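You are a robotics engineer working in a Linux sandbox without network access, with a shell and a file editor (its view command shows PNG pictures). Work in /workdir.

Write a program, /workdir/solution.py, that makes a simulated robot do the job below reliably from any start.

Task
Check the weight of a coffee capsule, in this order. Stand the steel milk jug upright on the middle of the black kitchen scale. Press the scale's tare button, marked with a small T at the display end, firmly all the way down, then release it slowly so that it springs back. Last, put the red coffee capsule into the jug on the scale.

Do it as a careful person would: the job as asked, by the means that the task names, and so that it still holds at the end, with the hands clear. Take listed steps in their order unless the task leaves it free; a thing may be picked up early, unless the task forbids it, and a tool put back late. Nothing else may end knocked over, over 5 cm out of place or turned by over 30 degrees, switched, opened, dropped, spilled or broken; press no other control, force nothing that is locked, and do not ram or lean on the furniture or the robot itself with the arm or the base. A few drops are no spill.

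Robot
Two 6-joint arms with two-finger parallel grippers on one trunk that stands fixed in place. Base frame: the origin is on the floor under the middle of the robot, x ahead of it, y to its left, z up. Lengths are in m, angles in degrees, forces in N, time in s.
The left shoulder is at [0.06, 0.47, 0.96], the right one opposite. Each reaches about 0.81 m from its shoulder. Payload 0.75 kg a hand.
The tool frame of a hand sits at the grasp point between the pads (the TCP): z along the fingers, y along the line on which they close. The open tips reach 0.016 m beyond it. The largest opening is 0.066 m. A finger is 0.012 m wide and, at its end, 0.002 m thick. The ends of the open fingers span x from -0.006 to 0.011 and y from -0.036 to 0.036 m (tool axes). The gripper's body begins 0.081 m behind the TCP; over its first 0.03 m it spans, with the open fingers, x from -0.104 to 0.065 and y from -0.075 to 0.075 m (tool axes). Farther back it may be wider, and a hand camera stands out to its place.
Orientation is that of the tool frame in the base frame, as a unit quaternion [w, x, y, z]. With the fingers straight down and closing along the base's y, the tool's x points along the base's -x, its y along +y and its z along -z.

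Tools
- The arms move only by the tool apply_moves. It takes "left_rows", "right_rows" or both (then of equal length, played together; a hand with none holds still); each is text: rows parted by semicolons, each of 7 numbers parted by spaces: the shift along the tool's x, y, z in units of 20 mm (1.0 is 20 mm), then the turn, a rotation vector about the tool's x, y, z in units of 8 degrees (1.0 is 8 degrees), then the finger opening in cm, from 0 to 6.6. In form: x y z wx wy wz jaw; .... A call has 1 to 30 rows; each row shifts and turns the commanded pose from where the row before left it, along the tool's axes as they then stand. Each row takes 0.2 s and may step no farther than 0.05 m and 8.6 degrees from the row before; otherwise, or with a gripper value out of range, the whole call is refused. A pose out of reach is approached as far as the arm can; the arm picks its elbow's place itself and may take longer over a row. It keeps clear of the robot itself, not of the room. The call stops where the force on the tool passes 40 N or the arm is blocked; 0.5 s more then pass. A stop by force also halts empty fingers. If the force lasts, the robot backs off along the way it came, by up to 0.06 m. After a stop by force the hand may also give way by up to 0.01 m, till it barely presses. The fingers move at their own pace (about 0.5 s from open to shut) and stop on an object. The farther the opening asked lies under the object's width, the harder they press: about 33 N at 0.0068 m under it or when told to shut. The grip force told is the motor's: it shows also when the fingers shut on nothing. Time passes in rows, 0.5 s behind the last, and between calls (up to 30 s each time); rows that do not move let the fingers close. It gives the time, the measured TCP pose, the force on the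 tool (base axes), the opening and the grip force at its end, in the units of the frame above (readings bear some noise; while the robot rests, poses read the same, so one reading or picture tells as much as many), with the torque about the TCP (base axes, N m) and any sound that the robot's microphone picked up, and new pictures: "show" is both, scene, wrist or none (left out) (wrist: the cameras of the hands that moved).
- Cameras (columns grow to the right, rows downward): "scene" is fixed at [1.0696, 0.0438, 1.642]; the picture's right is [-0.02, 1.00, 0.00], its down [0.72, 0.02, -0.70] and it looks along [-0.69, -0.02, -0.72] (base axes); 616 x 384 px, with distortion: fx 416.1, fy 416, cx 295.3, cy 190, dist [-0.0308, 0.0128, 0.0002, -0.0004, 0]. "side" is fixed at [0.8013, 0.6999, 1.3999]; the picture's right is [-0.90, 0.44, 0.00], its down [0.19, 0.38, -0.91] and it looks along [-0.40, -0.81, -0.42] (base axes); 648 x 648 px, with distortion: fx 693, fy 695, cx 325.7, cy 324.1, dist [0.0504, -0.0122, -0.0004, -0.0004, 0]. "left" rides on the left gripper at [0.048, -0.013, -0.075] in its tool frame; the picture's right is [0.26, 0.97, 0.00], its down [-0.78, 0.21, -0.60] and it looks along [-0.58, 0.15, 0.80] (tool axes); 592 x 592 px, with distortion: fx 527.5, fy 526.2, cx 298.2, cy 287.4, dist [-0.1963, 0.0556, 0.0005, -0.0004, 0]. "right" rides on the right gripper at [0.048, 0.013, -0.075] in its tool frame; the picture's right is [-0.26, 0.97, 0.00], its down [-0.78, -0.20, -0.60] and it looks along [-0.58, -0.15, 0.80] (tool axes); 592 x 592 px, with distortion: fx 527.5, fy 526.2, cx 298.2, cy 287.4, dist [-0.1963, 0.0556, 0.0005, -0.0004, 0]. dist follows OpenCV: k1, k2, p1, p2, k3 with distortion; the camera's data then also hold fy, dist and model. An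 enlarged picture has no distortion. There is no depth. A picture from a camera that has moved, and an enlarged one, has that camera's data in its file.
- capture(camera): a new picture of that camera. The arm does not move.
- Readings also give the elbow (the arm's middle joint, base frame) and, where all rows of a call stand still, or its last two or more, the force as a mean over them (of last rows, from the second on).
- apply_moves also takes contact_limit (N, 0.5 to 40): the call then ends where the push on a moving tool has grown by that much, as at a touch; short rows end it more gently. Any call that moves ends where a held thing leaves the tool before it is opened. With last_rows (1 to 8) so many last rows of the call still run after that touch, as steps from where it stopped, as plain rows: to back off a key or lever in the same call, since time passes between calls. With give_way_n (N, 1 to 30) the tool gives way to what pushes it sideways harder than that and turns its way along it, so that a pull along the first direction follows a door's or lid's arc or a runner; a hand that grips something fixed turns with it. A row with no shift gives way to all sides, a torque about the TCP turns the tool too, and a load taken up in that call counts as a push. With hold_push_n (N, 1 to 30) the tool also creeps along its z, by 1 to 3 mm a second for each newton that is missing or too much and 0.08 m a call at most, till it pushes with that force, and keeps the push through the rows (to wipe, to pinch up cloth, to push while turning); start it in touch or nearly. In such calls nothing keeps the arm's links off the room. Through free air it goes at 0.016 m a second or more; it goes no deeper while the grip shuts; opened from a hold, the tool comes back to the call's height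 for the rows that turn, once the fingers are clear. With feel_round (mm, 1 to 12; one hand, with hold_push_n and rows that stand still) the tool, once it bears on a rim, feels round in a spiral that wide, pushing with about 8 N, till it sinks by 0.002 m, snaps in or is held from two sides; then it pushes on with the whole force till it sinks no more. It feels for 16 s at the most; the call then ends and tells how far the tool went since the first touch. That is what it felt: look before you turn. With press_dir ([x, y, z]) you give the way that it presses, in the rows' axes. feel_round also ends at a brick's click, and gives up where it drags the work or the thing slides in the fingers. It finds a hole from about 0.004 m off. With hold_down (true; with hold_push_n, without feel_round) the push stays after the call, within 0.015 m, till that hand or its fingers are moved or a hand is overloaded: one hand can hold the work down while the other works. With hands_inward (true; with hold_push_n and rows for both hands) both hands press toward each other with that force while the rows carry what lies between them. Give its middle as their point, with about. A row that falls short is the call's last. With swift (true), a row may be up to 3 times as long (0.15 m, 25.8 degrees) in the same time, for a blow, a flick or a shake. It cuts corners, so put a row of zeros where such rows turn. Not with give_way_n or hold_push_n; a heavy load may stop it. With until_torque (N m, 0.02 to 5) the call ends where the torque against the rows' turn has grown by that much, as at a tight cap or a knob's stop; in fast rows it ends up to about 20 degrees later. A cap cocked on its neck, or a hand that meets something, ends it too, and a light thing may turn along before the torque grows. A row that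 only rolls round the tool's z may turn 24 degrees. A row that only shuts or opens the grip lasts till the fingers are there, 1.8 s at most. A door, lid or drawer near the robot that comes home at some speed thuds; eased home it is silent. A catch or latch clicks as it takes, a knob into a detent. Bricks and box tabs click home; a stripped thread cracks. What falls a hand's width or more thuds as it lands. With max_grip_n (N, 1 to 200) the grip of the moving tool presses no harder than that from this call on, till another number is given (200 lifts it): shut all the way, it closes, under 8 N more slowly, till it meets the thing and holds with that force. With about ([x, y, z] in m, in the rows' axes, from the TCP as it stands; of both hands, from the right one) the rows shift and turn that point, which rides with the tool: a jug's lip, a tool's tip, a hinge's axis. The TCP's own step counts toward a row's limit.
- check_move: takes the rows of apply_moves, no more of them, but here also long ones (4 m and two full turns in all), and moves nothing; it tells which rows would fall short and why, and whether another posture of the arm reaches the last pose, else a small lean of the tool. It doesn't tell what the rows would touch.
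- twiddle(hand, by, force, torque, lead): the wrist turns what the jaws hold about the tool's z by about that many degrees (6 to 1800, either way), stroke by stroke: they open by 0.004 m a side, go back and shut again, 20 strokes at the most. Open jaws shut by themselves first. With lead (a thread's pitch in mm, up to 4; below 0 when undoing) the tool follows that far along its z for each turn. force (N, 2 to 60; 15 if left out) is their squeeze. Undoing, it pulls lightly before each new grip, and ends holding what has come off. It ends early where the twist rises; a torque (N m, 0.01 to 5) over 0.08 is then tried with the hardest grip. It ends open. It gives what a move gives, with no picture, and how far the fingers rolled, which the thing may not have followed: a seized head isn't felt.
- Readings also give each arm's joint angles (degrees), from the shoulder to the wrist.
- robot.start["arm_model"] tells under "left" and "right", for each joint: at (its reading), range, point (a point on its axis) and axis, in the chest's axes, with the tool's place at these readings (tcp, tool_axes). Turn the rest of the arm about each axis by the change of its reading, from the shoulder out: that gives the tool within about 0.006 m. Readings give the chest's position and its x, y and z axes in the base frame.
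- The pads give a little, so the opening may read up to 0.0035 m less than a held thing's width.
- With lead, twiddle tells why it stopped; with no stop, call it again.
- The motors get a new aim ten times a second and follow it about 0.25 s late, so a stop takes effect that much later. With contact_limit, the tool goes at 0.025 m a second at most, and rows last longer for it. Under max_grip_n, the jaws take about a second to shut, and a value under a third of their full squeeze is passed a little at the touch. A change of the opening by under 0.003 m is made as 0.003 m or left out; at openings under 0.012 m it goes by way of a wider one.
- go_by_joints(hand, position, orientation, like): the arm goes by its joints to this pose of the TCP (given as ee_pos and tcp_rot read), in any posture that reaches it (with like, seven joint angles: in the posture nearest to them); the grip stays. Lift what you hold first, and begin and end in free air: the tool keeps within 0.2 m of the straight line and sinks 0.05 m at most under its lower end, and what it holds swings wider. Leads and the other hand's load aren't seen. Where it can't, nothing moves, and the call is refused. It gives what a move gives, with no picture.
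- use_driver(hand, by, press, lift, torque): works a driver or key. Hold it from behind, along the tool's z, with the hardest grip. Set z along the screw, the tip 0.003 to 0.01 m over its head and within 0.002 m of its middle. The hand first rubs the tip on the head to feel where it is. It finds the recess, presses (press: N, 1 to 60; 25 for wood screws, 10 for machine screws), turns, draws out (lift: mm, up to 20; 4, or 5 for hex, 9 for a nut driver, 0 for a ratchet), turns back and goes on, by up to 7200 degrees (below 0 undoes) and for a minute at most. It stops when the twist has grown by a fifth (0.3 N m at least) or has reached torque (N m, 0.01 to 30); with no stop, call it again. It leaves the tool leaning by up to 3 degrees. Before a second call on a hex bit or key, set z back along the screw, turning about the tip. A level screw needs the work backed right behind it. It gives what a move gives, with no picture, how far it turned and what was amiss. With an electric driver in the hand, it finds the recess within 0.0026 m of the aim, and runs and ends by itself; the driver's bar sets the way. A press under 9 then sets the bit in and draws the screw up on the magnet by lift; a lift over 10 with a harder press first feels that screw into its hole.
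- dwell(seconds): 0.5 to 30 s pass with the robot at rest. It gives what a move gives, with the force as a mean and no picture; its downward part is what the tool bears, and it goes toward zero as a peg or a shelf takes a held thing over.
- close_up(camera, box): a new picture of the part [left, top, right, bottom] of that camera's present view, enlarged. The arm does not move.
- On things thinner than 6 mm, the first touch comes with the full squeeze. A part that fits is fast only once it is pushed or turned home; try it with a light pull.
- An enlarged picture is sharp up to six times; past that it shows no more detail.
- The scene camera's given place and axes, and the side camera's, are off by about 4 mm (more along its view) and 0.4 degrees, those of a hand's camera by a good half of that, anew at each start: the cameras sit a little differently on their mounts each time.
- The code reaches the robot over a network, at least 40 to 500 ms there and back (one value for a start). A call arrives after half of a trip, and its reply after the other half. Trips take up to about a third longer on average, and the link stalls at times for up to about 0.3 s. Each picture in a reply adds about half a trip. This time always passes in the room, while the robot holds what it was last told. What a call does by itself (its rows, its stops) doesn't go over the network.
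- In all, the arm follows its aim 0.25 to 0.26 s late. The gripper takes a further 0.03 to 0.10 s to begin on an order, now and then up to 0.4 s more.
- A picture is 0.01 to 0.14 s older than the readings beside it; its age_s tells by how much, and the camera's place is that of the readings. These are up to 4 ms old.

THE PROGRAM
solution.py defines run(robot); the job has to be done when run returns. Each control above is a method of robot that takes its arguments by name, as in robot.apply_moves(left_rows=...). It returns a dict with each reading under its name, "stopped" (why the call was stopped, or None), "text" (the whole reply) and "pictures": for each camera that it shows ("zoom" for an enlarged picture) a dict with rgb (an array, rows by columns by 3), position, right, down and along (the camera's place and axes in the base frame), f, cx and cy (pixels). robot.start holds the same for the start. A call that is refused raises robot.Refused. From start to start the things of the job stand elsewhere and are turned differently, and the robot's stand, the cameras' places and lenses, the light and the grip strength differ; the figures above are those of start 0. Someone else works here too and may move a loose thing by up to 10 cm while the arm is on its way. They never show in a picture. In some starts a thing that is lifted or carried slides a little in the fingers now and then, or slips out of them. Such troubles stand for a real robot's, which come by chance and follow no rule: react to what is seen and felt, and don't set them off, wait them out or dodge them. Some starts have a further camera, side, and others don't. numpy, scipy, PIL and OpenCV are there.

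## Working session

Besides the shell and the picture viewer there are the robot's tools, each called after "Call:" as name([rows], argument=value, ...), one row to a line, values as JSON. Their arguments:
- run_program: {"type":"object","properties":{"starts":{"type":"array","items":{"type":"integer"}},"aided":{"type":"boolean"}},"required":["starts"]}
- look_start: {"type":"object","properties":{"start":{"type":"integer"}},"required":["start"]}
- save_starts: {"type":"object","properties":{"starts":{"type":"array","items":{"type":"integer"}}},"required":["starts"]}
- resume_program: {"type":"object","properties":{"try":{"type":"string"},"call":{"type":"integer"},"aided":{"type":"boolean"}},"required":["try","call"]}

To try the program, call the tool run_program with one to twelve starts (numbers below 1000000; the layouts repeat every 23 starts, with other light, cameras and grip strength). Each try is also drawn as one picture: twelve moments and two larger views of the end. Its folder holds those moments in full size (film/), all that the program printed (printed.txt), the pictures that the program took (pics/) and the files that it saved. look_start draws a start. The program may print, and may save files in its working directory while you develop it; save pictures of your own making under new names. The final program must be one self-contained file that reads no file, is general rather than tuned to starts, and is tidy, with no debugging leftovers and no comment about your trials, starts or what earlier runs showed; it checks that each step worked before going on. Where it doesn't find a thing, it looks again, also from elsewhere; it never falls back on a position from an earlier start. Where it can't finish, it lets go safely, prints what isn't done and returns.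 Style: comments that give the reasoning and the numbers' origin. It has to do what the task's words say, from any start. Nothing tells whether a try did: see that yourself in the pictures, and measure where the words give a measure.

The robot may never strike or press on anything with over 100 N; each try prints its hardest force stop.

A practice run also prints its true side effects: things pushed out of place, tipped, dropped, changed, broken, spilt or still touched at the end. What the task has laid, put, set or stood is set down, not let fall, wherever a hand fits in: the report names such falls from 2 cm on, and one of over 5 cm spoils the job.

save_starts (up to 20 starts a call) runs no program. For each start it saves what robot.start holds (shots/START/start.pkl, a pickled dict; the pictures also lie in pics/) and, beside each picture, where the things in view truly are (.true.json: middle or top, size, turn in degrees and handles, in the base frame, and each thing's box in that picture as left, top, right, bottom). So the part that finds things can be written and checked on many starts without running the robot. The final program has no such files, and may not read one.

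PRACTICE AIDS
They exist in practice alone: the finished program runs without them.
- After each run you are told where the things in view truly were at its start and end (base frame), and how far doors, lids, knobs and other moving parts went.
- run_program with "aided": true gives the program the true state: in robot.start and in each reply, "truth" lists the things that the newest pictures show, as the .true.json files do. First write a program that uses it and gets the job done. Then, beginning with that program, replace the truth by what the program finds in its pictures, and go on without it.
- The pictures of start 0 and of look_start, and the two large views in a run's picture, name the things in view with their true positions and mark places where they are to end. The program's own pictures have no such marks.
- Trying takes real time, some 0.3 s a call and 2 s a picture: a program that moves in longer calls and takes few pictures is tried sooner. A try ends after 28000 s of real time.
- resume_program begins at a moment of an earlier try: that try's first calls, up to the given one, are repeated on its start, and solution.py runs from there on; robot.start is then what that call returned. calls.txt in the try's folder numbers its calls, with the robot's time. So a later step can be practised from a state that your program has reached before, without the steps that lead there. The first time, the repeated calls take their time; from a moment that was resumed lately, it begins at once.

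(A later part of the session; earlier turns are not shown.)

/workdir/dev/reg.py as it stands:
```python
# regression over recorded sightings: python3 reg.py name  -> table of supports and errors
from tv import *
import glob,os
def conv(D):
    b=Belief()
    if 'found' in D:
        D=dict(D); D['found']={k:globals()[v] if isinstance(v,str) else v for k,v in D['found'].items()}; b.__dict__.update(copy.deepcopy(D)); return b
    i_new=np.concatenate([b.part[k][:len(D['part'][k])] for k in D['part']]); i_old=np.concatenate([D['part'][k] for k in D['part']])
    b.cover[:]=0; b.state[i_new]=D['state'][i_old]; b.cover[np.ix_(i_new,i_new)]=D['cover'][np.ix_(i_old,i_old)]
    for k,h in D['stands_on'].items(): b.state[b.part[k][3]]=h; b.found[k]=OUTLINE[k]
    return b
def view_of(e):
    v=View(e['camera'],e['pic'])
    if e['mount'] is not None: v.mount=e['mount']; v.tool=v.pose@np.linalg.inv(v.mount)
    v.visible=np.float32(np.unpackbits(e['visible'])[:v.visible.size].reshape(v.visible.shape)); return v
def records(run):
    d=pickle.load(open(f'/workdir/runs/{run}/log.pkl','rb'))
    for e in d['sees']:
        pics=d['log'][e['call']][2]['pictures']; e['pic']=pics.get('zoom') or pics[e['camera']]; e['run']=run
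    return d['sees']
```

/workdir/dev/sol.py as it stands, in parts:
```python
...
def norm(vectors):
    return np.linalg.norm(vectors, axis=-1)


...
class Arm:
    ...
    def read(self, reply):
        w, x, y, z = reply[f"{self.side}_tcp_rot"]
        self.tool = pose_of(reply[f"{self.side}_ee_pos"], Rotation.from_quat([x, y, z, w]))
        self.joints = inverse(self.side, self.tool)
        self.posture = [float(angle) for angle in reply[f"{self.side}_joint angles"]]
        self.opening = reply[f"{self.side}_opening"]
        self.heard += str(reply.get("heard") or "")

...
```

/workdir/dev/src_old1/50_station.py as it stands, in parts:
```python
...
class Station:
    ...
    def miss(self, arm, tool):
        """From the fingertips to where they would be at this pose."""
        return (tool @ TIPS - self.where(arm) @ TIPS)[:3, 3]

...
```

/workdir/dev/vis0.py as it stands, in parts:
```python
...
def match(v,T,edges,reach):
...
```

```bash
cd /workdir; cat src/55_looker.py; cat dev/dbg.py dev/a_direct.py; ls runs | tail -30
```

```text
# ---------------------------------------------------------------- looking for the things

class Looker(Mover):
    """Keeps the belief up to date with the fixed cameras and the hands' cameras."""

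    # From this far a thing's outline fits between the open fingers in a hand's picture.
    VIEW_DISTANCE = {"scale": 0.33, "jug": 0.21, "capsule": 0.18}
    WORKTOP, WORKTOP_SPAN = np.array([0.5, 0.0]), 0.5       # a square round all that the arms reach

    def __init__(self, robot):
        super().__init__(robot)
        self.fixed_views = {camera: View(camera, robot.start["pictures"][camera])
                            for camera in ("scene", "side") if camera in robot.start["pictures"]}
        self.fingers_seen = set()
        self.refuted = []                   # names and places where a close look showed nothing
        self.lost_at = {}                   # where the hand was when a thing left it

    def hand_view(self, arm):
        """A picture from a hand's camera, with its fingers blanked out."""
        view = View(arm.side, self.robot.capture(camera=arm.side)["pictures"][arm.side])
        view.mount, view.tool = arm.mount, view.pose @ np.linalg.inv(arm.mount)
        if arm.side not in self.fingers_seen and self.belief.see_fingers(view, arm.opening):
            self.fingers_seen.add(arm.side)
        tool = np.linalg.inv(view.mount @ from_step(self.belief[f"{arm.side} camera"]))
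        for side in 1, -1:
            corners = finger_corners(arm.opening, side, np.linspace(0, 0.06, 7)).reshape(-1, 3)
            view.hide(place(tool, corners), 5 if arm.side in self.fingers_seen else 20)
        self.belief.drift(arm.side)
        return view

    def fixed_view(self, camera):
        return View(camera, self.robot.capture(camera=camera)["pictures"][camera])

    def close_up(self, camera, point, span):
        """An enlarged picture of `span` metres round a point, with the busy hand blanked out.
        None if the camera does not cover that point."""
        whole = self.fixed_views[camera]
        to_camera = np.linalg.inv(self.belief.camera(whole))
        seen = place(to_camera, point[None])[0]
        pixel, radius = whole.project(seen) - View.PAD, whole.focal * span / norm(seen)
        size = np.array(whole.visible.shape[::-1]) - 2 * View.PAD
        if np.any(pixel < 0) or np.any(pixel > size):
            return None
        box = np.clip([pixel - radius, pixel + radius], 0, size).astype(int).ravel().tolist()
        view = View(camera, self.robot.close_up(camera=camera, box=box)["pictures"]["zoom"])
        if self.busy:
            hand = hand_points(self.busy.opening)
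            for part in hand[:, Z] > -0.04, hand[:, Z] < -0.03:     # the fingers and the body
                view.hide(place(to_camera @ self.where(self.busy), hand[part]), 8)
        return view

    def middle(self, name):
        return self.belief.thing(name)[:3, 3] + (0, 0, OUTLINE_HEIGHT[name])

    def past_jug(self, view):
        """The view without what the jug covers; its steel shows other things where they are not."""
        view = copy.copy(view)
        if "jug" in self.belief.found:
            body = rings([(JUG_FOOT + 0.004, 0), (JUG_FOOT + 0.004, JUG_HEIGHT)])
            view.hide(place(self.belief.in_view(view, "jug"), body), 3)
        return view

    def see(self, view, name, centre, span=0.15):
        """By default as far round as someone may have moved a thing, and half as much again."""
        if view is None:
            return None
        return self.belief.see(view if name == "jug" else self.past_jug(view), name, centre, span)

    def map_clutter(self, view):
        wood = np.float32(view.wood > 0.28)
        if "capsule" in self.belief.found:      # known by its shape, so not clutter
            body = rings(np.r_[CAPSULE_FLANGE, CAPSULE_CUP] + (0.002, 0))
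            wood = np.maximum(wood, view.cover(place(self.belief.in_view(view, "capsule"), body), 2))
        self.free.add(self.past_jug(view), wood, self.belief.camera(view), self.belief.table)
        if "jug" in self.belief.found:          # nor is there any under it and its handle's reach
            self.free.mark(norm(self.free.cells - self.belief["jug"][:2]) < JUG_FOOT + 0.022)

    def viewpoints(self, arm, point, distance):
        """Hand poses from which the camera sees a point between and ahead of the fingertips,
        the steepest view first."""
        heading, lean = combinations(np.arange(-60, 61, 15), np.arange(-15, 46, 5))
        tools = hand_at((0, 0, 0), bearing(point - SHOULDER[arm.side]) + heading, lean)
        cameras = tools @ arm.mount
        sight = cameras[:, :3, :3] @ np.array([0, -0.18, 1]) / np.hypot(0.18, 1)
        tools[:, :3, 3] += point - distance * sight - cameras[:, :3, 3]
        joints = self.belief.joints(arm.side, tools)
        good = (leeway(joints) > 3 * DEG) & (self.clearance(arm, tools, WIDE_OPEN) > 0.025)
        order = np.argsort(abs(lean) + 0.3 * abs(heading)
                           + np.maximum(40 * DEG - joints[:, BEND], 0))
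        return tools[order[good[order]]]

    def look_from(self, arm, tool):
        self.travel(arm, tool)
        if arm.jaw < WIDE_OPEN:
            arm.set_jaw(WIDE_OPEN)
        return self.hand_view(arm)

    def survey(self, name):
        """Seeks a thing all over the worktop with the fixed cameras. Tells whether it showed."""
        self.park()
        for camera in self.fixed_views:
            view = self.past_jug(self.fixed_view(camera))
            for x, y, _, height in self.belief.candidates(view, name, self.WORKTOP, self.WORKTOP_SPAN, 5):
                point = np.array([x, y, self.belief.table + height + OUTLINE_HEIGHT[name]])
                if any(name == other and norm(point[:2] - at) < 0.03 for other, at in self.refuted):
                    continue
                span = self.VIEW_DISTANCE[name] / 2
                if self.see(self.close_up(camera, point, span), name, point, 0.05):
                    return True
        return False

    def find(self, name):
        """Seeks a thing with the fixed cameras, then with the hands': first where it was lost,
        then all over. Each view from 0.38 m covers about 0.3 m of the worktop."""
        if self.survey(name):
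            return
        looks = [self.lost_at.pop(name)] if name in self.lost_at else []
        for arm in self.arms.values():
            looks += [(arm, (x, y * np.sign(SHOULDER[arm.side][Y]))) for x, y in (
                (0.45, 0.0), (0.38, 0.15), (0.58, 0.15), (0.62, 0.4), (0.4, 0.4))]
        for arm, spot in looks:
            point = np.r_[spot, self.belief.table]
            for tool in self.viewpoints(arm, point, 0.38)[:1]:
                if self.see(self.look_from(arm, tool), name, point, 0.25):
                    return
        raise Trouble(f"the {name} is nowhere to be seen")

    def inspect(self, arm, name):
        """Looks at a thing from close by, till it is seen where it was believed to be.
        If it does not show, looks from farther off. Gives the last view."""
        farther = False
        for attempt in range(6):
            point = self.middle(name)
            tools = self.viewpoints(arm, point, self.VIEW_DISTANCE[name] + 0.12 * farther)
            if len(tools) == 0:
                break
            # The fingers do not show against the black scale; another view may show them.
            choice = 0 if arm.side in self.fingers_seen else 5 * attempt % len(tools)
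            view = self.look_from(arm, tools[choice])
            seen = self.see(view, name, point)
            if seen == "there" and not farther and (arm.side in self.fingers_seen or attempt > 2):
                self.map_clutter(view)
                return view
            if seen is None and farther:
                break
            farther = seen is None
        self.refuted.append((name, point[:2]))
        del self.belief.found[name]
        raise Trouble(f"the {name} is not where it was thought to be")

    def check_unmoved(self, name):
        """A check by the scene camera, for when the hand's own has no view. It is good to some
        millimetres only, so it changes the belief only if the thing is 15 mm away or more."""
        before, point = copy.deepcopy(self.belief), self.middle(name)
        self.see(self.close_up("scene", point, 0.2), name, point)
        if norm(self.middle(name) - point) > 0.015:
            raise Trouble(f"the {name} has been moved")
        self.belief = before

    def confirm(self, arm, name):
        """The last look before a touch, from where the hand has lined up."""
        seen = self.see(self.hand_view(arm), name, self.middle(name))
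        if seen == "moved":
            raise Trouble(f"the {name} has been moved")
        if seen is None:
            self.check_unmoved(name)

    def read_display(self, arm):
        """Reads the scale's display; from other sides as well, if glare hides it."""
        point = place(self.belief.thing("scale"), np.array([[*DISPLAY, SCALE_TOP]]))[0]
        tools = self.viewpoints(arm, point, 0.22)
        for tool in tools[::len(tools) // 3 + 1]:
            view = self.look_from(arm, tool)
            self.see(view, "scale", self.middle("scale"))
            reading = view.read_display(self.belief.in_view(view, "scale"))
            if reading:
                return reading
        return None


# ================= development only
import pickle as _pickle, time
np.set_printoptions(linewidth=200, suppress=True, precision=1)
DBG = open('debug.txt', 'w'); LOG = []; SEES = []; SPY = []
def say(*a): print(*a, file=DBG, flush=True)
def truth_of(things):
    out = {}
    for t in things:
        y = t.get('yaw', 0) * DEG
        if t['name'] == 'milk pitcher': out['jug'] = np.r_[np.array(t['centre'][:2]) - .0175 * np.array([np.cos(y), np.sin(y)]), y]; out['jugzt'] = (t['centre'][2], t['tilt'])
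        if t['name'] == 'coffee capsule': out['capsule'] = np.r_[t['centre'][:2], 0]; out['capzt'] = (t['centre'][2], t['tilt'])
        if t['name'] == 'kitchen scale pan': y += np.pi / 2; out['scale'] = np.r_[np.array(t['top'][:2]) - .018 * np.array([np.cos(y), np.sin(y)]), y]
        if 'tare' in t['name']: out['button'] = t['now']
    return out
class Spy:
    def __init__(s, r):
        s.r = r; s.start = r.start; s.Refused = r.Refused; s.truth = truth_of(r.start.get('truth', [])); s.clock = 0; s.last = r.start; LOG.append(('start', {}, r.start))
    def __getattr__(s, n):
        def call(**kw):
            try: rep = getattr(s.r, n)(**kw)
            except s.Refused as e: say('  REFUSED', n, e); raise
            s.truth.update(truth_of(rep.get('truth', []))); s.clock = rep.get('clock', s.clock)
            if 'left_ee_pos' in rep: s.last = rep
            LOG.append((n, kw, rep))
            if rep.get('stopped'): say('  STOP', len(LOG) - 1, rep['stopped'])
            if rep.get('heard'): say('  SOUND', len(LOG) - 1, rep['heard'])
            return rep
        return call
_follow = Arm.follow
def follow(s, path, *a, **k):
    r = _follow(s, path, *a, **k); g = forward(s.side, path[-1])
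    say(f'  #{len(LOG)-1} t{s.robot.clock:.0f} {s.side} to', np.round((g @ TIPS)[:3, 3] * 1000), 'miss', (s.tool @ TIPS - g @ TIPS)[:3, 3] * 1000, 'bend', round(s.joints[2] / DEG), 'open', round(s.opening * 1000, 1), 'F', s.robot.last[s.side + '_ft_force'])
    return r
Arm.follow = follow
FITS = []; _fit = View.fit
def fit(s, *a):
    r = _fit(s, *a); FITS.append(f'{r[2]:.2f}/{r[3]:.1f}'); return r
View.fit = fit
def _dump(b):
    d = copy.deepcopy(b).__dict__; d['found'] = {k: v.__name__ for k, v in d['found'].items()}; return d
_see = Belief.see
def see(s, view, name, centre, span):
    FITS.clear(); old = s[name].copy(); pre = copy.deepcopy(s); r = _see(s, view, name, centre, span)
    t = SPY[0].truth.get(name); e = None
    if t is not None: e = (s[name][:3] - t); e = np.array([e[0] * 1000, e[1] * 1000, wrap(e[2]) / DEG])
    ch = s[name] - old
    say(f' #{len(LOG)-1} SEE {view.camera} {name} {r}', ' '.join(FITS[:3]) + (f' ..{len(FITS)} max {max(FITS)}' if len(FITS) > 3 else ''), (s.found[name].__name__[:5] + f' z{s[name][3]*1000:.0f} tilt{norm(s[name][4:])/DEG:.0f}' if r == 'moved' else ''), 'chg', np.array([ch[0] * 1000, ch[1] * 1000, wrap(ch[2]) / DEG]), 'err', e, 'table', round(s.table * 1000, 1))
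    SEES.append(dict(call=len(LOG) - 1, name=name, centre=centre, span=span, pre=_dump(pre), post=_dump(s), ok=r, camera=view.camera,
                     mount=getattr(view, 'mount', None), visible=np.packbits(view.visible > .5), truth=dict(SPY[0].truth)))
    return r
Belief.see = see
def traced(cls, name, show):
    old = getattr(cls, name)
    def new(s, *a, **k):
        try: r = old(s, *a, **k)
        except Trouble as e:
            if name == 'step': say('TROUBLE', e)
            raise
        text = show(s, a, r)
        if text is not None: say(name.upper(), f'#{len(LOG)-1}', text)
        return r
    setattr(cls, name, new)
def _desc(s, arm, tool):
    q = s.belief.joints(arm.side, tool); return 'lean%.0f bend%.0f roll%.0f' % (np.arccos(-tool[2, 2]) / DEG, q[2] / DEG, q[5] / DEG)
traced(Job, 'step', lambda s, a, r: None)
traced(Job, 'plan', lambda s, a, r: f"{a[0]} c{r[0]:.1f} {r[1].side} {_desc(s, r[1], s.belief.thing(a[0]) @ r[2])} gap {1000 * s.clearance(r[1], s.belief.thing(a[0]) @ r[2], OPENING[a[0]], [a[0]]):.0f} -> " + ('jug' if r[3] is None else f"{r[3][:3, 3] * 1000} yaw {bearing(r[3][:3, 0]) / DEG:.0f}") if np.isfinite(r[0]) else 'none')
traced(Job, 'plan_press', lambda s, a, r: _desc(s, a[0], s.belief.thing('scale') @ r))
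traced(Job, 'plan_drop', lambda s, a, r: _desc(s, a[0], r))
traced(Job, 'plan_push', lambda s, a, r: f"{r is not None} off {(s.belief.thing('jug') - s.pan())[:2, 3] * 1000} alpha {wrap(s.belief['jug'][2] - bearing((s.belief.thing('jug') - s.pan())[:3, 3])) / DEG:.0f}")
_tare = Job.tare
def tare(s):
    t = SPY[0].truth
    say('TARE off', (s.belief.thing('jug') - s.pan())[:2, 3] * 1000, 'true', (t['jug'][:2] - t['scale'][:2] - .018 * np.array([np.cos(t['scale'][2]), np.sin(t['scale'][2])])) * 1000 if 'jug' in t and 'scale' in t else ''); _tare(s)
Job.tare = tare
traced(Belief, 'see_fingers', lambda s, a, r: f"{a[0].camera} {r} {s[a[0].camera + ' camera'][:3] * 1000}")
traced(Job, 'grasp', lambda s, a, r: f"{a[1]} opening {a[0].opening * 1000:.1f}")
traced(View, 'read_display', lambda s, a, r: str(r))
_run = run
def run(robot):
    robot = Spy(robot); SPY.append(robot)
    try: _run(robot)
    except Exception:
        import traceback; print(traceback.format_exc())
    say('END clock', robot.clock, 'calls', len(LOG))
    _pickle.dump(dict(log=LOG, sees=SEES), open('log.pkl', 'wb'))

_pg = Job.pan_goals
def pg(s, short):
    g, c = _pg(s, short); return g, c + 20 * (short > 0)
Job.pan_goals = pg
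Job.WORST_COST = 25
_pp = Job.plan_push
def stop(s, *a):
    t = SPY[0].truth; pan = t['scale'][:2] + .018 * np.array([np.cos(t['scale'][2]), np.sin(t['scale'][2])])
    u = pan - SHOULDER['left'][:2]; d = norm(u); u /= d; e = (t['jug'][:2] - pan) * 1000
    print('RESULT dist %.3f radial %.1f lateral %.1f' % (d, e @ u, e @ (-u[1], u[0]))); raise KeyError
Job.tare = Job.plan_push = stop
018_start0
018_start1
018_start11
018_start13
018_start14
018_start15
018_start17
018_start18
018_start2
018_start21
018_start22
018_start8
019_start12
019_start15
019_start2
019_start21
019_start7
019_start8
020_start0
020_start1
020_start12
020_start14
020_start15
020_start2
020_start21
020_start25
020_start35
020_start38
020_start7
020_start8
```

```bash
cd /workdir; for d in runs/020_*; do echo == $d; grep -h RESULT $d/printed.txt; grep -E "^PLAN |GRASP|TROUBLE" $d/debug.txt | tail -3; done; ls runs/020_start0; cat dev/p1.py
```

```text
== runs/020_start0
RESULT dist 0.678 radial 1.5 lateral -8.9
    print('RESULT dist %.3f radial %.1f lateral %.1f' % (d, e @ u, e @ (-u[1], u[0]))); raise KeyError
PLAN #37 jug c6.5 left lean40 bend64 roll1 gap 49 -> [675.  177.4 922.6] yaw -60
PLAN #41 jug c6.0 left lean40 bend67 roll-12 gap 49 -> [675.  177.5 921.5] yaw -60
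GRASP #49 jug opening 4.1
== runs/020_start1
RESULT dist 0.690 radial -0.6 lateral -6.5
    print('RESULT dist %.3f radial %.1f lateral %.1f' % (d, e @ u, e @ (-u[1], u[0]))); raise KeyError
PLAN #10 jug c6.8 left lean40 bend42 roll66 gap 49 -> [622.5  76.2 909.7] yaw -75
PLAN #18 jug c6.9 left lean40 bend42 roll61 gap 49 -> [627.5  77.9 913.5] yaw -75
GRASP #23 jug opening 4.8
== runs/020_start12
RESULT dist 0.695 radial 5.6 lateral -11.0
    print('RESULT dist %.3f radial %.1f lateral %.1f' % (d, e @ u, e @ (-u[1], u[0]))); raise KeyError
PLAN #27 jug c7.0 left lean40 bend67 roll-40 gap 49 -> [691.2 193.7 914.9] yaw 135
PLAN #31 jug c7.3 left lean40 bend62 roll-51 gap 52 -> [692.1 189.7 916.8] yaw 120
GRASP #37 jug opening 4.3
== runs/020_start14
RESULT dist 0.687 radial 3.7 lateral -4.3
    print('RESULT dist %.3f radial %.1f lateral %.1f' % (d, e @ u, e @ (-u[1], u[0]))); raise KeyError
PLAN #27 jug c6.8 left lean40 bend81 roll-0 gap 49 -> [623.7  80.8 917.7] yaw -45
PLAN #35 jug c7.0 left lean40 bend82 roll-10 gap 49 -> [627.3  79.  919.1] yaw -45
GRASP #41 jug opening 4.9
== runs/020_start15
RESULT dist 0.697 radial 2.8 lateral -8.0
    print('RESULT dist %.3f radial %.1f lateral %.1f' % (d, e @ u, e @ (-u[1], u[0]))); raise KeyError
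PLAN #40 jug c8.7 left lean40 bend72 roll-8 gap 49 -> [691.2 177.7 915. ] yaw 120
PLAN #46 jug c8.6 left lean40 bend71 roll-18 gap 49 -> [691.8 177.4 915.4] yaw 120
GRASP #51 jug opening 4.5
== runs/020_start2
RESULT dist 0.709 radial -59.6 lateral -6.8
    print('RESULT dist %.3f radial %.1f lateral %.1f' % (d, e @ u, e @ (-u[1], u[0]))); raise KeyError
PLAN #28 jug c24.1 left lean30 bend53 roll0 gap 48 -> [568.8  66.2 917.5] yaw -60
PLAN #32 jug c23.8 left lean30 bend55 roll9 gap 48 -> [571.4  68.1 918.2] yaw -60
GRASP #37 jug opening 4.3
== runs/020_start21
RESULT dist 0.682 radial -7.3 lateral 0.6
    print('RESULT dist %.3f radial %.1f lateral %.1f' % (d, e @ u, e @ (-u[1], u[0]))); raise KeyError
PLAN #10 jug c3.5 left lean35 bend43 roll-3 gap 49 -> [618.  101.7 909.4] yaw -60
PLAN #14 jug c6.1 left lean40 bend45 roll-4 gap 49 -> [630.1  94.8 916.4] yaw -60
GRASP #19 jug opening 6.0
== runs/020_start25
RESULT dist 0.709 radial -55.8 lateral -11.7
    print('RESULT dist %.3f radial %.1f lateral %.1f' % (d, e @ u, e @ (-u[1], u[0]))); raise KeyError
PLAN #68 jug c24.3 left lean30 bend62 roll56 gap 48 -> [574.4  69.5 918. ] yaw -60
PLAN #73 jug c24.1 left lean30 bend63 roll56 gap 48 -> [574.9  65.7 917.5] yaw -61
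GRASP #81 jug opening 4.8
== runs/020_start35
RESULT dist 0.695 radial 2.2 lateral -11.0
    print('RESULT dist %.3f radial %.1f lateral %.1f' % (d, e @ u, e @ (-u[1], u[0]))); raise KeyError
PLAN #28 jug c7.8 left lean40 bend53 roll-57 gap 49 -> [692.8 185.2 913.7] yaw 120
PLAN #32 jug c8.2 left lean40 bend54 roll-56 gap 49 -> [693.5 183.5 915.5] yaw 120
GRASP #40 jug opening 4.0
== runs/020_start38
RESULT dist 0.697 radial -3.8 lateral -5.7
    print('RESULT dist %.3f radial %.1f lateral %.1f' % (d, e @ u, e @ (-u[1], u[0]))); raise KeyError
PLAN #27 jug c6.7 left lean40 bend81 roll8 gap 49 -> [684.  186.  914.7] yaw 135
PLAN #31 jug c7.5 left lean40 bend80 roll14 gap 49 -> [688.  181.4 916.8] yaw 135
GRASP #37 jug opening 5.2
== runs/020_start7
RESULT dist 0.669 radial 2.6 lateral -5.3
    print('RESULT dist %.3f radial %.1f lateral %.1f' % (d, e @ u, e @ (-u[1], u[0]))); raise KeyError
PLAN #27 jug c3.7 left lean35 bend76 roll-21 gap 49 -> [629.5 118.8 914.7] yaw 120
PLAN #31 jug c3.5 left lean35 bend77 roll-18 gap 49 -> [629.6 117.6 915.5] yaw 120
GRASP #36 jug opening 5.3
== runs/020_start8
RESULT dist 0.689 radial 5.0 lateral -6.1
    print('RESULT dist %.3f radial %.1f lateral %.1f' % (d, e @ u, e @ (-u[1], u[0]))); raise KeyError
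PLAN #42 jug c8.6 left lean40 bend57 roll-8 gap 49 -> [695.8 189.9 919.6] yaw 122
PLAN #46 jug c8.5 left lean40 bend58 roll-7 gap 49 -> [694.2 183.2 919. ] yaw 121
GRASP #52 jug opening 4.3
calls.txt
debug.txt
film
film.png
log.pkl
pics
printed.txt
solution.py
from tv import *
class R:
    Refused=ValueError
    def __init__(s,d): s.start=d
ims=[]
for s in (eval(sys.argv[1]) if len(sys.argv)>1 else range(23)):
    d=pickle.load(open(f'shots/{s}/start.pkl','rb'));t=truth(json.load(open(f'shots/{s}/pics/000_scene.true.json'))['things'])
    j=Job(R(d));b=j.belief;b.state[0]=.9
    for n in('scale','jug','capsule'): b.put(n,[*t[n],0],[.003,.003,.02,0,0,0],OUTLINE[n])
    for v in j.fixed_views.values(): j.map_clutter(v)
    im=np.dstack([np.uint8(np.clip(j.free.room/.08,0,1)*200+55*(j.free.room>0))]*3).copy()
    px=lambda p:tuple(int(a) for a in ((np.array(p[:2])-j.free.CORNER)/j.free.CELL)[::-1])
    o=[];t0=time.time()
    def desc(arm,tool):
        q=b.joints(arm.side,tool);return 'lean%.0f bend%.0f roll%.0f gap%.0f'%(np.arccos(-tool[2,2])/DEG,q[2]/DEG,q[5]/DEG,1000*j.clearance(arm,tool,OPENING[n],[n]))
    for n in('jug','capsule'):
        cv2.circle(im,px(b[n]),13 if n=='jug' else 6,(255,0,0),1)
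        for k in range(4):
            try: cost,arm,g,goal=j.plan(n)
            except Trouble as e: o.append(str(e));break
            j.busy=arm
            o.append(f"| {n} c{cost:.1f} {arm.side} [{desc(arm,b.thing(n)@g)}]")
            if goal is None:
                T=j.plan_drop(arm,.035);o.append(f'-> drop [{desc(arm,T)}] tips z {((T@TIPS)[2,3]-j.middle("jug")[2])*1000:.0f}');break
            h=SCALE_TOP*(goal[2,3]>.91);o.append(f'-> {goal[:2,3]} yaw {bearing(goal[:3,0])/DEG:.0f} [{desc(arm,goal@g)}]')
            b.put(n,[*goal[:2,3],bearing(goal[:3,0]),h],[.003,.003,.02,0,0,0],OUTLINE[n]);cv2.circle(im,px(b[n]),13 if n=='jug' else 6,(0,160,255),2)
            if h and j.jug_centred():
                T=b.thing('scale')@j.plan_press(arm);q=b.joints(arm.side,T);o.append('press lean%.0f bend%.0f roll%.0f gap%.0f'%(np.arccos(-T[2,2])/DEG,q[2]/DEG,q[5]/DEG,1000*j.clearance(arm,T,0,['scale','clutter'])));break
    print(s,'%.1fs'%(time.time()-t0),*o);ims.append(im[20:,80:420])
mont(ims,5,340,'dev/m0.png',250)
```

```bash
cd /workdir; cat runs/020_start0/debug.txt | cut -c1-190; cat dev/rs.py
```

```text
 #4 SEE scene scale moved 0.97/1.0 0.46/1.0 0.41/1.0 ..4 max 0.97/1.0 scale z0 tilt0 chg [651.4 179.5  -0.1] err [-3.6 -0.5 -0.1] table 906.2
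 #6 SEE scene jug moved 0.84/1.0 0.10/1.0 0.23/1.0 ..51 max 0.85/1.0 jug_o z0 tilt0 chg [ 414.1 -118.5  -68.2] err [-5.  -2.6 -1.2] table 905.4
 #8 SEE scene capsule moved 0.98/1.0 0.13/1.0 capsu z0 tilt0 chg [553.7 -78.3  -0.6] err [-2.3 -2.3 -0.6] table 905.5
PLAN #10 jug c3.6 right lean30 bend84 roll-52 gap 48 -> [455.   25.  905.5] yaw -75
  #11 t32 right to [ 374. -142. 1094.] miss [-0.9  1.4  3. ] bend 37 open 65.9 F [-14.9, -16.5, -12.9]
SEE_FINGERS #12 right True [-0.5  1.9 -0.6]
 #12 SEE right jug there 0.85/1.0  chg [ 1.3 -1.6 -0.2] err [-3.4 -4.1 -1.5] table 903.1
PLAN #12 jug c3.2 right lean30 bend85 roll-51 gap 48 -> [455.   25.  903.1] yaw -75
  #13 t37 right to [ 378. -133. 1019.] miss [ 1.4 -1.6  1. ] bend 83 open 65.9 F [14.2, 11.1, 4.1]
 #14 SEE right jug None 0.00/0.0 0.12/0.5 0.00/0.0 ..6 max 0.13/0.4  chg [0. 0. 0.] err [-8.1 91.  -2.5] table 903.1
 #15 SEE scene jug moved 0.03/0.9 0.81/1.0 0.16/1.0 ..53 max 0.84/1.0 jug_o z0 tilt0 chg [  6.8 -96.4   0.2] err [-1.3 -5.4 -2.3] table 903.4
TROUBLE the jug has been moved
  #16 t44 right to [ 372. -139. 1067.] miss [-0.1 -0.2 -3.1] bend 83 open 65.9 F [7.3, 4.9, -2.5]
  #17 t48 right to [ 302. -466. 1148.] miss [-2.3 -0.3  3.3] bend 78 open 65.9 F [2.5, 1.7, -6.1]
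PLAN #19 jug c3.4 right lean25 bend88 roll-83 gap 48 -> [440.   -5.  903.4] yaw -75
  #20 t53 right to [ 378. -229. 1089.] miss [ 1.6  0.9 -0.4] bend 58 open 65.9 F [-14.1, -10.4, -8.8]
 #21 SEE right jug there 0.76/1.0  chg [0.6 1.1 0. ] err [-0.7 -4.3 -2.3] table 903.1
PLAN #21 jug c3.0 right lean25 bend88 roll-83 gap 48 -> [440.   -5.  903.1] yaw -75
  #22 t59 right to [ 392. -236. 1022.] miss [-0.8 -0.9 -1.6] bend 83 open 65.9 F [16.2, 7.7, 4.2]
 #23 SEE right jug there 0.84/0.8  chg [ 2.5 -1.1  0.4] err [ 1.8 -5.4 -1.9] table 904.6
  #25 t62 right to [ 389. -216.  978.] miss [ 0.3 -0.8 -2.5] bend 87 open 35.9 F [2.4, -0.4, 7.2]
  #26 t64 right to [ 389. -216.  978.] miss [-0.7 -0.1 -0.5] bend 87 open 35.9 F [-6.9, -4.1, -6.7]
GRASP #27 jug opening 4.4
  #28 t67 right to [ 384. -219. 1031.] miss [ 0.9 -2.4 -2.2] bend 87 open 4.4 F [16.2, 6.7, 1.6]
  #29 t71 right to [ 400.   -6. 1029.] miss [-5.5 -1.4 -0.8] bend 48 open 4.4 F [-16.6, -18.8, -10.4]
  #30 t73 right to [402.  -4. 989.] miss [-1.4 -1.  -0.9] bend 46 open 4.4 F [-18.0, -17.7, -8.5]
  #31 t75 right to [403.  -3. 969.] miss [1.  2.9 9.2] bend 45 open 4.4 F [-11.7, -12.7, 2.4]
  #33 t78 right to [ 405.  -21. 1019.] miss [-2.5  3.7  2.4] bend 41 open 35.5 F [-1.5, -0.2, -8.7]
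  #34 t79 right to [ 397.  -22. 1070.] miss [ 1.4  0.9 -3.1] bend 40 open 35.5 F [0.2, 0.9, -7.8]
  #35 t84 right to [ 300. -463. 1148.] miss [-2.6 -0.1  4.8] bend 77 open 35.5 F [11.5, 1.1, 9.2]
PLAN #37 jug c6.5 left lean40 bend64 roll1 gap 49 -> [675.  177.4 922.6] yaw -60
  #38 t89 left to [ 501.  227. 1082.] miss [0.3 1.9 0.4] bend 54 open 65.9 F [-16.2, 10.1, -8.7]
SEE_FINGERS #39 left True [-0.4  0.4 -3.3]
 #39 SEE left scale there 0.91/0.9  chg [-0.2  0.2  0.1] err [ 1.7 -2.3  0. ] table 904.2
  #40 t93 left to [ 382.   49. 1069.] miss [-1.  -2.   0.5] bend 45 open 65.9 F [-14.0, 18.1, -12.8]
 #41 SEE left jug there 0.11/1.0 0.75/1.0 0.14/1.0 ..53 max 0.82/1.0  chg [-4.6  7.7  5.2] err [ 0.1 -2.8  1.2] table 903.5
PLAN #41 jug c6.0 left lean40 bend67 roll-12 gap 49 -> [675.  177.5 921.5] yaw -60
  #42 t102 left to [ 391.    1. 1013.] miss [-0.8  1.7 -3.4] bend 71 open 65.9 F [13.2, -17.2, 1.7]
 #43 SEE left jug there 0.74/0.8  chg [-0.3  1.1 -0.1] err [-0.2 -1.7  1.1] table 903.6
  #45 t106 left to [412. -21. 974.] miss [0.1 0.2 2.5] bend 67 open 35.9 F [-10.7, 15.6, -1.9]
  #46 t107 left to [412. -21. 974.] miss [-0.  -1.8  3.4] bend 67 open 35.9 F [-6.0, 9.9, -0.8]
  #47 t108 left to [412. -21. 974.] miss [ 0.2  1.7 -1.3] bend 68 open 35.9 F [1.2, -2.6, 6.0]
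  #48 t109 left to [412. -21. 974.] miss [-1.6 -0.7  1.3] bend 67 open 35.9 F [-7.8, 14.3, -1.8]
GRASP #49 jug opening 4.1
  #50 t113 left to [ 410.  -18. 1029.] miss [-0.3  0.5 -7.2] bend 68 open 3.7 F [13.0, -20.1, 1.6]
  #51 t117 left to [ 654.  149. 1030.] miss [ 1.8  1.2 -1.1] bend 32 open 3.7 F [-28.8, 12.7, -10.9]
  #52 t119 left to [ 655.  148. 1008.] miss [-0.2 -0.8 -0.3] bend 31 open 3.7 F [-9.9, 4.9, 0.2]
  #53 t121 left to [656. 148. 988.] miss [-1.  -2.   9.7] bend 32 open 3.7 F [-9.9, 4.0, 5.2]
 #54 SEE scene scale there 0.99/0.6  chg [-0.  0.  0.] err [ 1.5 -1.9 -0. ] table 903.7
  #56 t124 left to [ 631.  166. 1029.] miss [ 1.1 -0.8  2.8] bend 41 open 35.9 F [26.3, -12.8, 4.4]
  #57 t126 left to [ 627.  167. 1065.] miss [-0.9  0.6 -6. ] bend 41 open 35.9 F [6.8, -3.3, -4.7]
  #58 t128 left to [ 589.  206. 1071.] miss [0.2 0.4 5.5] bend 39 open 35.9 F [-0.4, 0.3, -8.3]
 #60 SEE left jug there 0.80/1.0  chg [-2.9 -6.2  0.5] err [ 1.6 -0.1  1.5] table 903.5
  #61 t131 left to [ 512.  221. 1092.] miss [ 1.2 -0.3  2.5] bend 35 open 65.9 F [0.0, 0.4, -8.1]
 #62 SEE left scale there 0.96/0.9  chg [ 0.2  0.  -0. ] err [ 2.3 -1.2 -0.1] table 903.7
END clock 131.4 calls 63
# replay SEE calls: python3 dev/rs.py out cols size run:call[,call] ...
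from reg import *
if __name__=='__main__':
    ims=[]
    for a in sys.argv[4:]:
        run,calls=a.split(':'); R=records(run)
        for c in map(int,calls.split(',')):
            for e in R:
                if e['call']==c:
                    v,b=view_of(e),conv(e['pre']); FITS.clear(); r=b.see(v,e['name'],e['centre'],e['span']); print(run,c,e['name'],e['ok'],'now',r,FITS[:6])
                    im=draw(v,b,[e['name']]); cv2.putText(im,f'{run} {c} {r}',(10,25),0,.8,(0,255,255),2); ims.append(im)
    mont(ims,int(sys.argv[2]),int(sys.argv[3]),sys.argv[1])
```

```bash
cd /workdir; cat > dev/bias.py <<'EOF'
import re,glob,sys,numpy as np
for d in sorted(sum([glob.glob(f'/workdir/runs/{p}_*') for p in sys.argv[1:]],[])):
    try: L=open(d+'/debug.txt').read().split('\n')
    except: continue
    goal=None;tips=None
    for i,l in enumerate(L):
        m=re.match(r'PLAN #\d+ jug c\S+ (\w+) lean(\d+).*-> \[(.*)\] yaw (\S+)',l)
        if m: goal=np.array(m.group(3).split(),float);arm=m.group(1);lean=m.group(2);yaw=float(m.group(4));tips=None;g=False
        if l.startswith('GRASP') and 'jug' in l: g=True
        m=re.match(r'  #\d+ t\d+ \w+ to \[(.*?)\] miss \[(.*?)\] bend (\d+) open (\S+)',l)
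        if m and goal is not None and g and float(m.group(4))<11: tips=np.array(m.group(1).split(),float);miss=np.array(m.group(2).split(),float)
        m=re.match(r' #\d+ SEE (left|right) jug (\w+) .*chg \[(.*?)\]',l)
        if m and tips is not None and g:
            ch=np.array(m.group(3).split(),float)
            if abs(tips[2]-goal[2]-70)<20:
                u=(tips-goal)[:2];u/=np.linalg.norm(u);f=goal[:2]-[60,470 if arm=='left' else -470];f/=np.linalg.norm(f)
                t=np.array([-u[1],u[0]]);t*=np.sign(t@f)
                print(d[-12:],arm,'lean',lean,'scale' if goal[2]>912 else 'table',m.group(2),'toward pinch %.1f fwd %.1f dyaw %.1f'%(ch[:2]@u,ch[:2]@t,ch[2]),'pinch side %.2f'%np.cross(f,u),'miss',np.round(miss[:2]@u,1),np.round(miss[:2]@t,1),miss[2])
            tips=None;g=False
EOF
python3 dev/bias.py 018 019 020 2>/dev/null
```

```text
s/018_start0 left lean 45 scale there toward pinch 3.1 fwd -4.0 dyaw 1.0 pinch side -1.00 miss -0.7 0.5 7.7
s/018_start1 left lean 45 scale there toward pinch 2.8 fwd -3.2 dyaw 2.1 pinch side -1.00 miss 0.7 0.4 6.7
/018_start11 left lean 30 scale there toward pinch 2.7 fwd 10.0 dyaw -1.6 pinch side 0.93 miss 0.6 1.1 4.7
/018_start11 left lean 30 scale there toward pinch 6.3 fwd 3.7 dyaw -6.6 pinch side -0.99 miss 2.2 -1.4 6.1
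/018_start13 left lean 25 scale there toward pinch 3.6 fwd 2.3 dyaw 1.5 pinch side 0.98 miss 0.4 0.8 5.6
/018_start14 left lean 45 scale there toward pinch 2.6 fwd -1.9 dyaw 3.5 pinch side -1.00 miss 0.8 0.9 5.0
/018_start15 left lean 50 scale there toward pinch 3.2 fwd -4.4 dyaw 1.2 pinch side -0.99 miss -0.4 1.7 7.6
/018_start17 left lean 30 scale there toward pinch 4.0 fwd 0.4 dyaw 0.6 pinch side -0.84 miss -0.2 0.3 7.4
/018_start18 left lean 30 scale there toward pinch -0.3 fwd 4.2 dyaw -0.9 pinch side -0.86 miss -1.8 2.8 9.3
s/018_start2 left lean 50 scale there toward pinch 3.5 fwd -5.6 dyaw -7.9 pinch side -1.00 miss 0.3 1.6 7.6
/018_start21 left lean 45 scale there toward pinch 1.7 fwd -8.6 dyaw 10.4 pinch side -0.99 miss 0.0 -0.5 8.0
/018_start21 left lean 45 scale there toward pinch 2.7 fwd -9.5 dyaw -6.7 pinch side 0.98 miss 0.5 -0.6 6.7
/018_start22 left lean 35 table there toward pinch 2.7 fwd 3.0 dyaw -2.9 pinch side -0.71 miss 0.7 1.8 8.8
s/018_start8 left lean 50 scale there toward pinch 4.1 fwd -4.0 dyaw -2.5 pinch side -1.00 miss 0.1 0.5 7.7
/019_start12 left lean 30 scale there toward pinch 9.1 fwd 4.2 dyaw -3.8 pinch side -0.99 miss 2.7 1.5 11.6
/019_start15 left lean 30 scale there toward pinch 7.4 fwd 2.1 dyaw 0.2 pinch side -0.99 miss 3.9 1.5 7.6
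s/019_start2 left lean 30 scale there toward pinch 5.1 fwd 5.7 dyaw -0.8 pinch side -0.96 miss 0.4 0.5 6.0
/019_start21 left lean 30 scale there toward pinch 1.8 fwd -6.8 dyaw 1.6 pinch side -0.89 miss 0.3 1.4 7.7
s/019_start7 left lean 25 scale there toward pinch 4.9 fwd 4.0 dyaw -2.7 pinch side -1.00 miss 1.3 0.7 5.9
s/019_start8 left lean 30 scale there toward pinch 4.3 fwd 1.9 dyaw -0.8 pinch side -0.94 miss 0.7 -0.3 4.7
s/020_start0 left lean 40 scale there toward pinch 6.8 fwd 0.9 dyaw 0.5 pinch side -0.99 miss 2.2 0.2 9.7
s/020_start1 left lean 40 scale there toward pinch 5.6 fwd -0.4 dyaw -1.1 pinch side -0.99 miss 2.9 0.3 10.1
/020_start12 left lean 40 scale there toward pinch 9.8 fwd 3.9 dyaw 0.7 pinch side -1.00 miss 1.4 0.4 15.0
/020_start14 left lean 40 scale there toward pinch 3.8 fwd 3.2 dyaw -0.5 pinch side -1.00 miss 0.9 2.8 6.0
/020_start15 left lean 40 scale there toward pinch 6.4 fwd 0.5 dyaw -2.7 pinch side -1.00 miss 0.9 0.7 8.8
s/020_start2 left lean 30 scale there toward pinch 4.2 fwd 1.7 dyaw -2.7 pinch side -0.96 miss 0.7 -0.4 4.7
/020_start21 left lean 40 scale there toward pinch 1.6 fwd -2.3 dyaw 4.2 pinch side -0.96 miss 0.5 0.3 7.6
/020_start25 left lean 30 scale there toward pinch 7.8 fwd 4.6 dyaw -7.9 pinch side -0.93 miss 2.7 1.5 16.0
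/020_start35 left lean 40 scale there toward pinch 8.5 fwd 0.2 dyaw -0.5 pinch side -1.00 miss 4.1 0.6 11.4
/020_start38 left lean 40 scale there toward pinch 4.4 fwd -3.3 dyaw -1.9 pinch side -1.00 miss 3.6 1.1 5.9
s/020_start7 left lean 35 scale there toward pinch 4.3 fwd 1.0 dyaw -4.7 pinch side -0.99 miss -0.0 -1.3 6.0
s/020_start8 left lean 40 scale there toward pinch 4.3 fwd 3.5 dyaw -3.7 pinch side -0.97 miss 1.8 2.0 4.6
```

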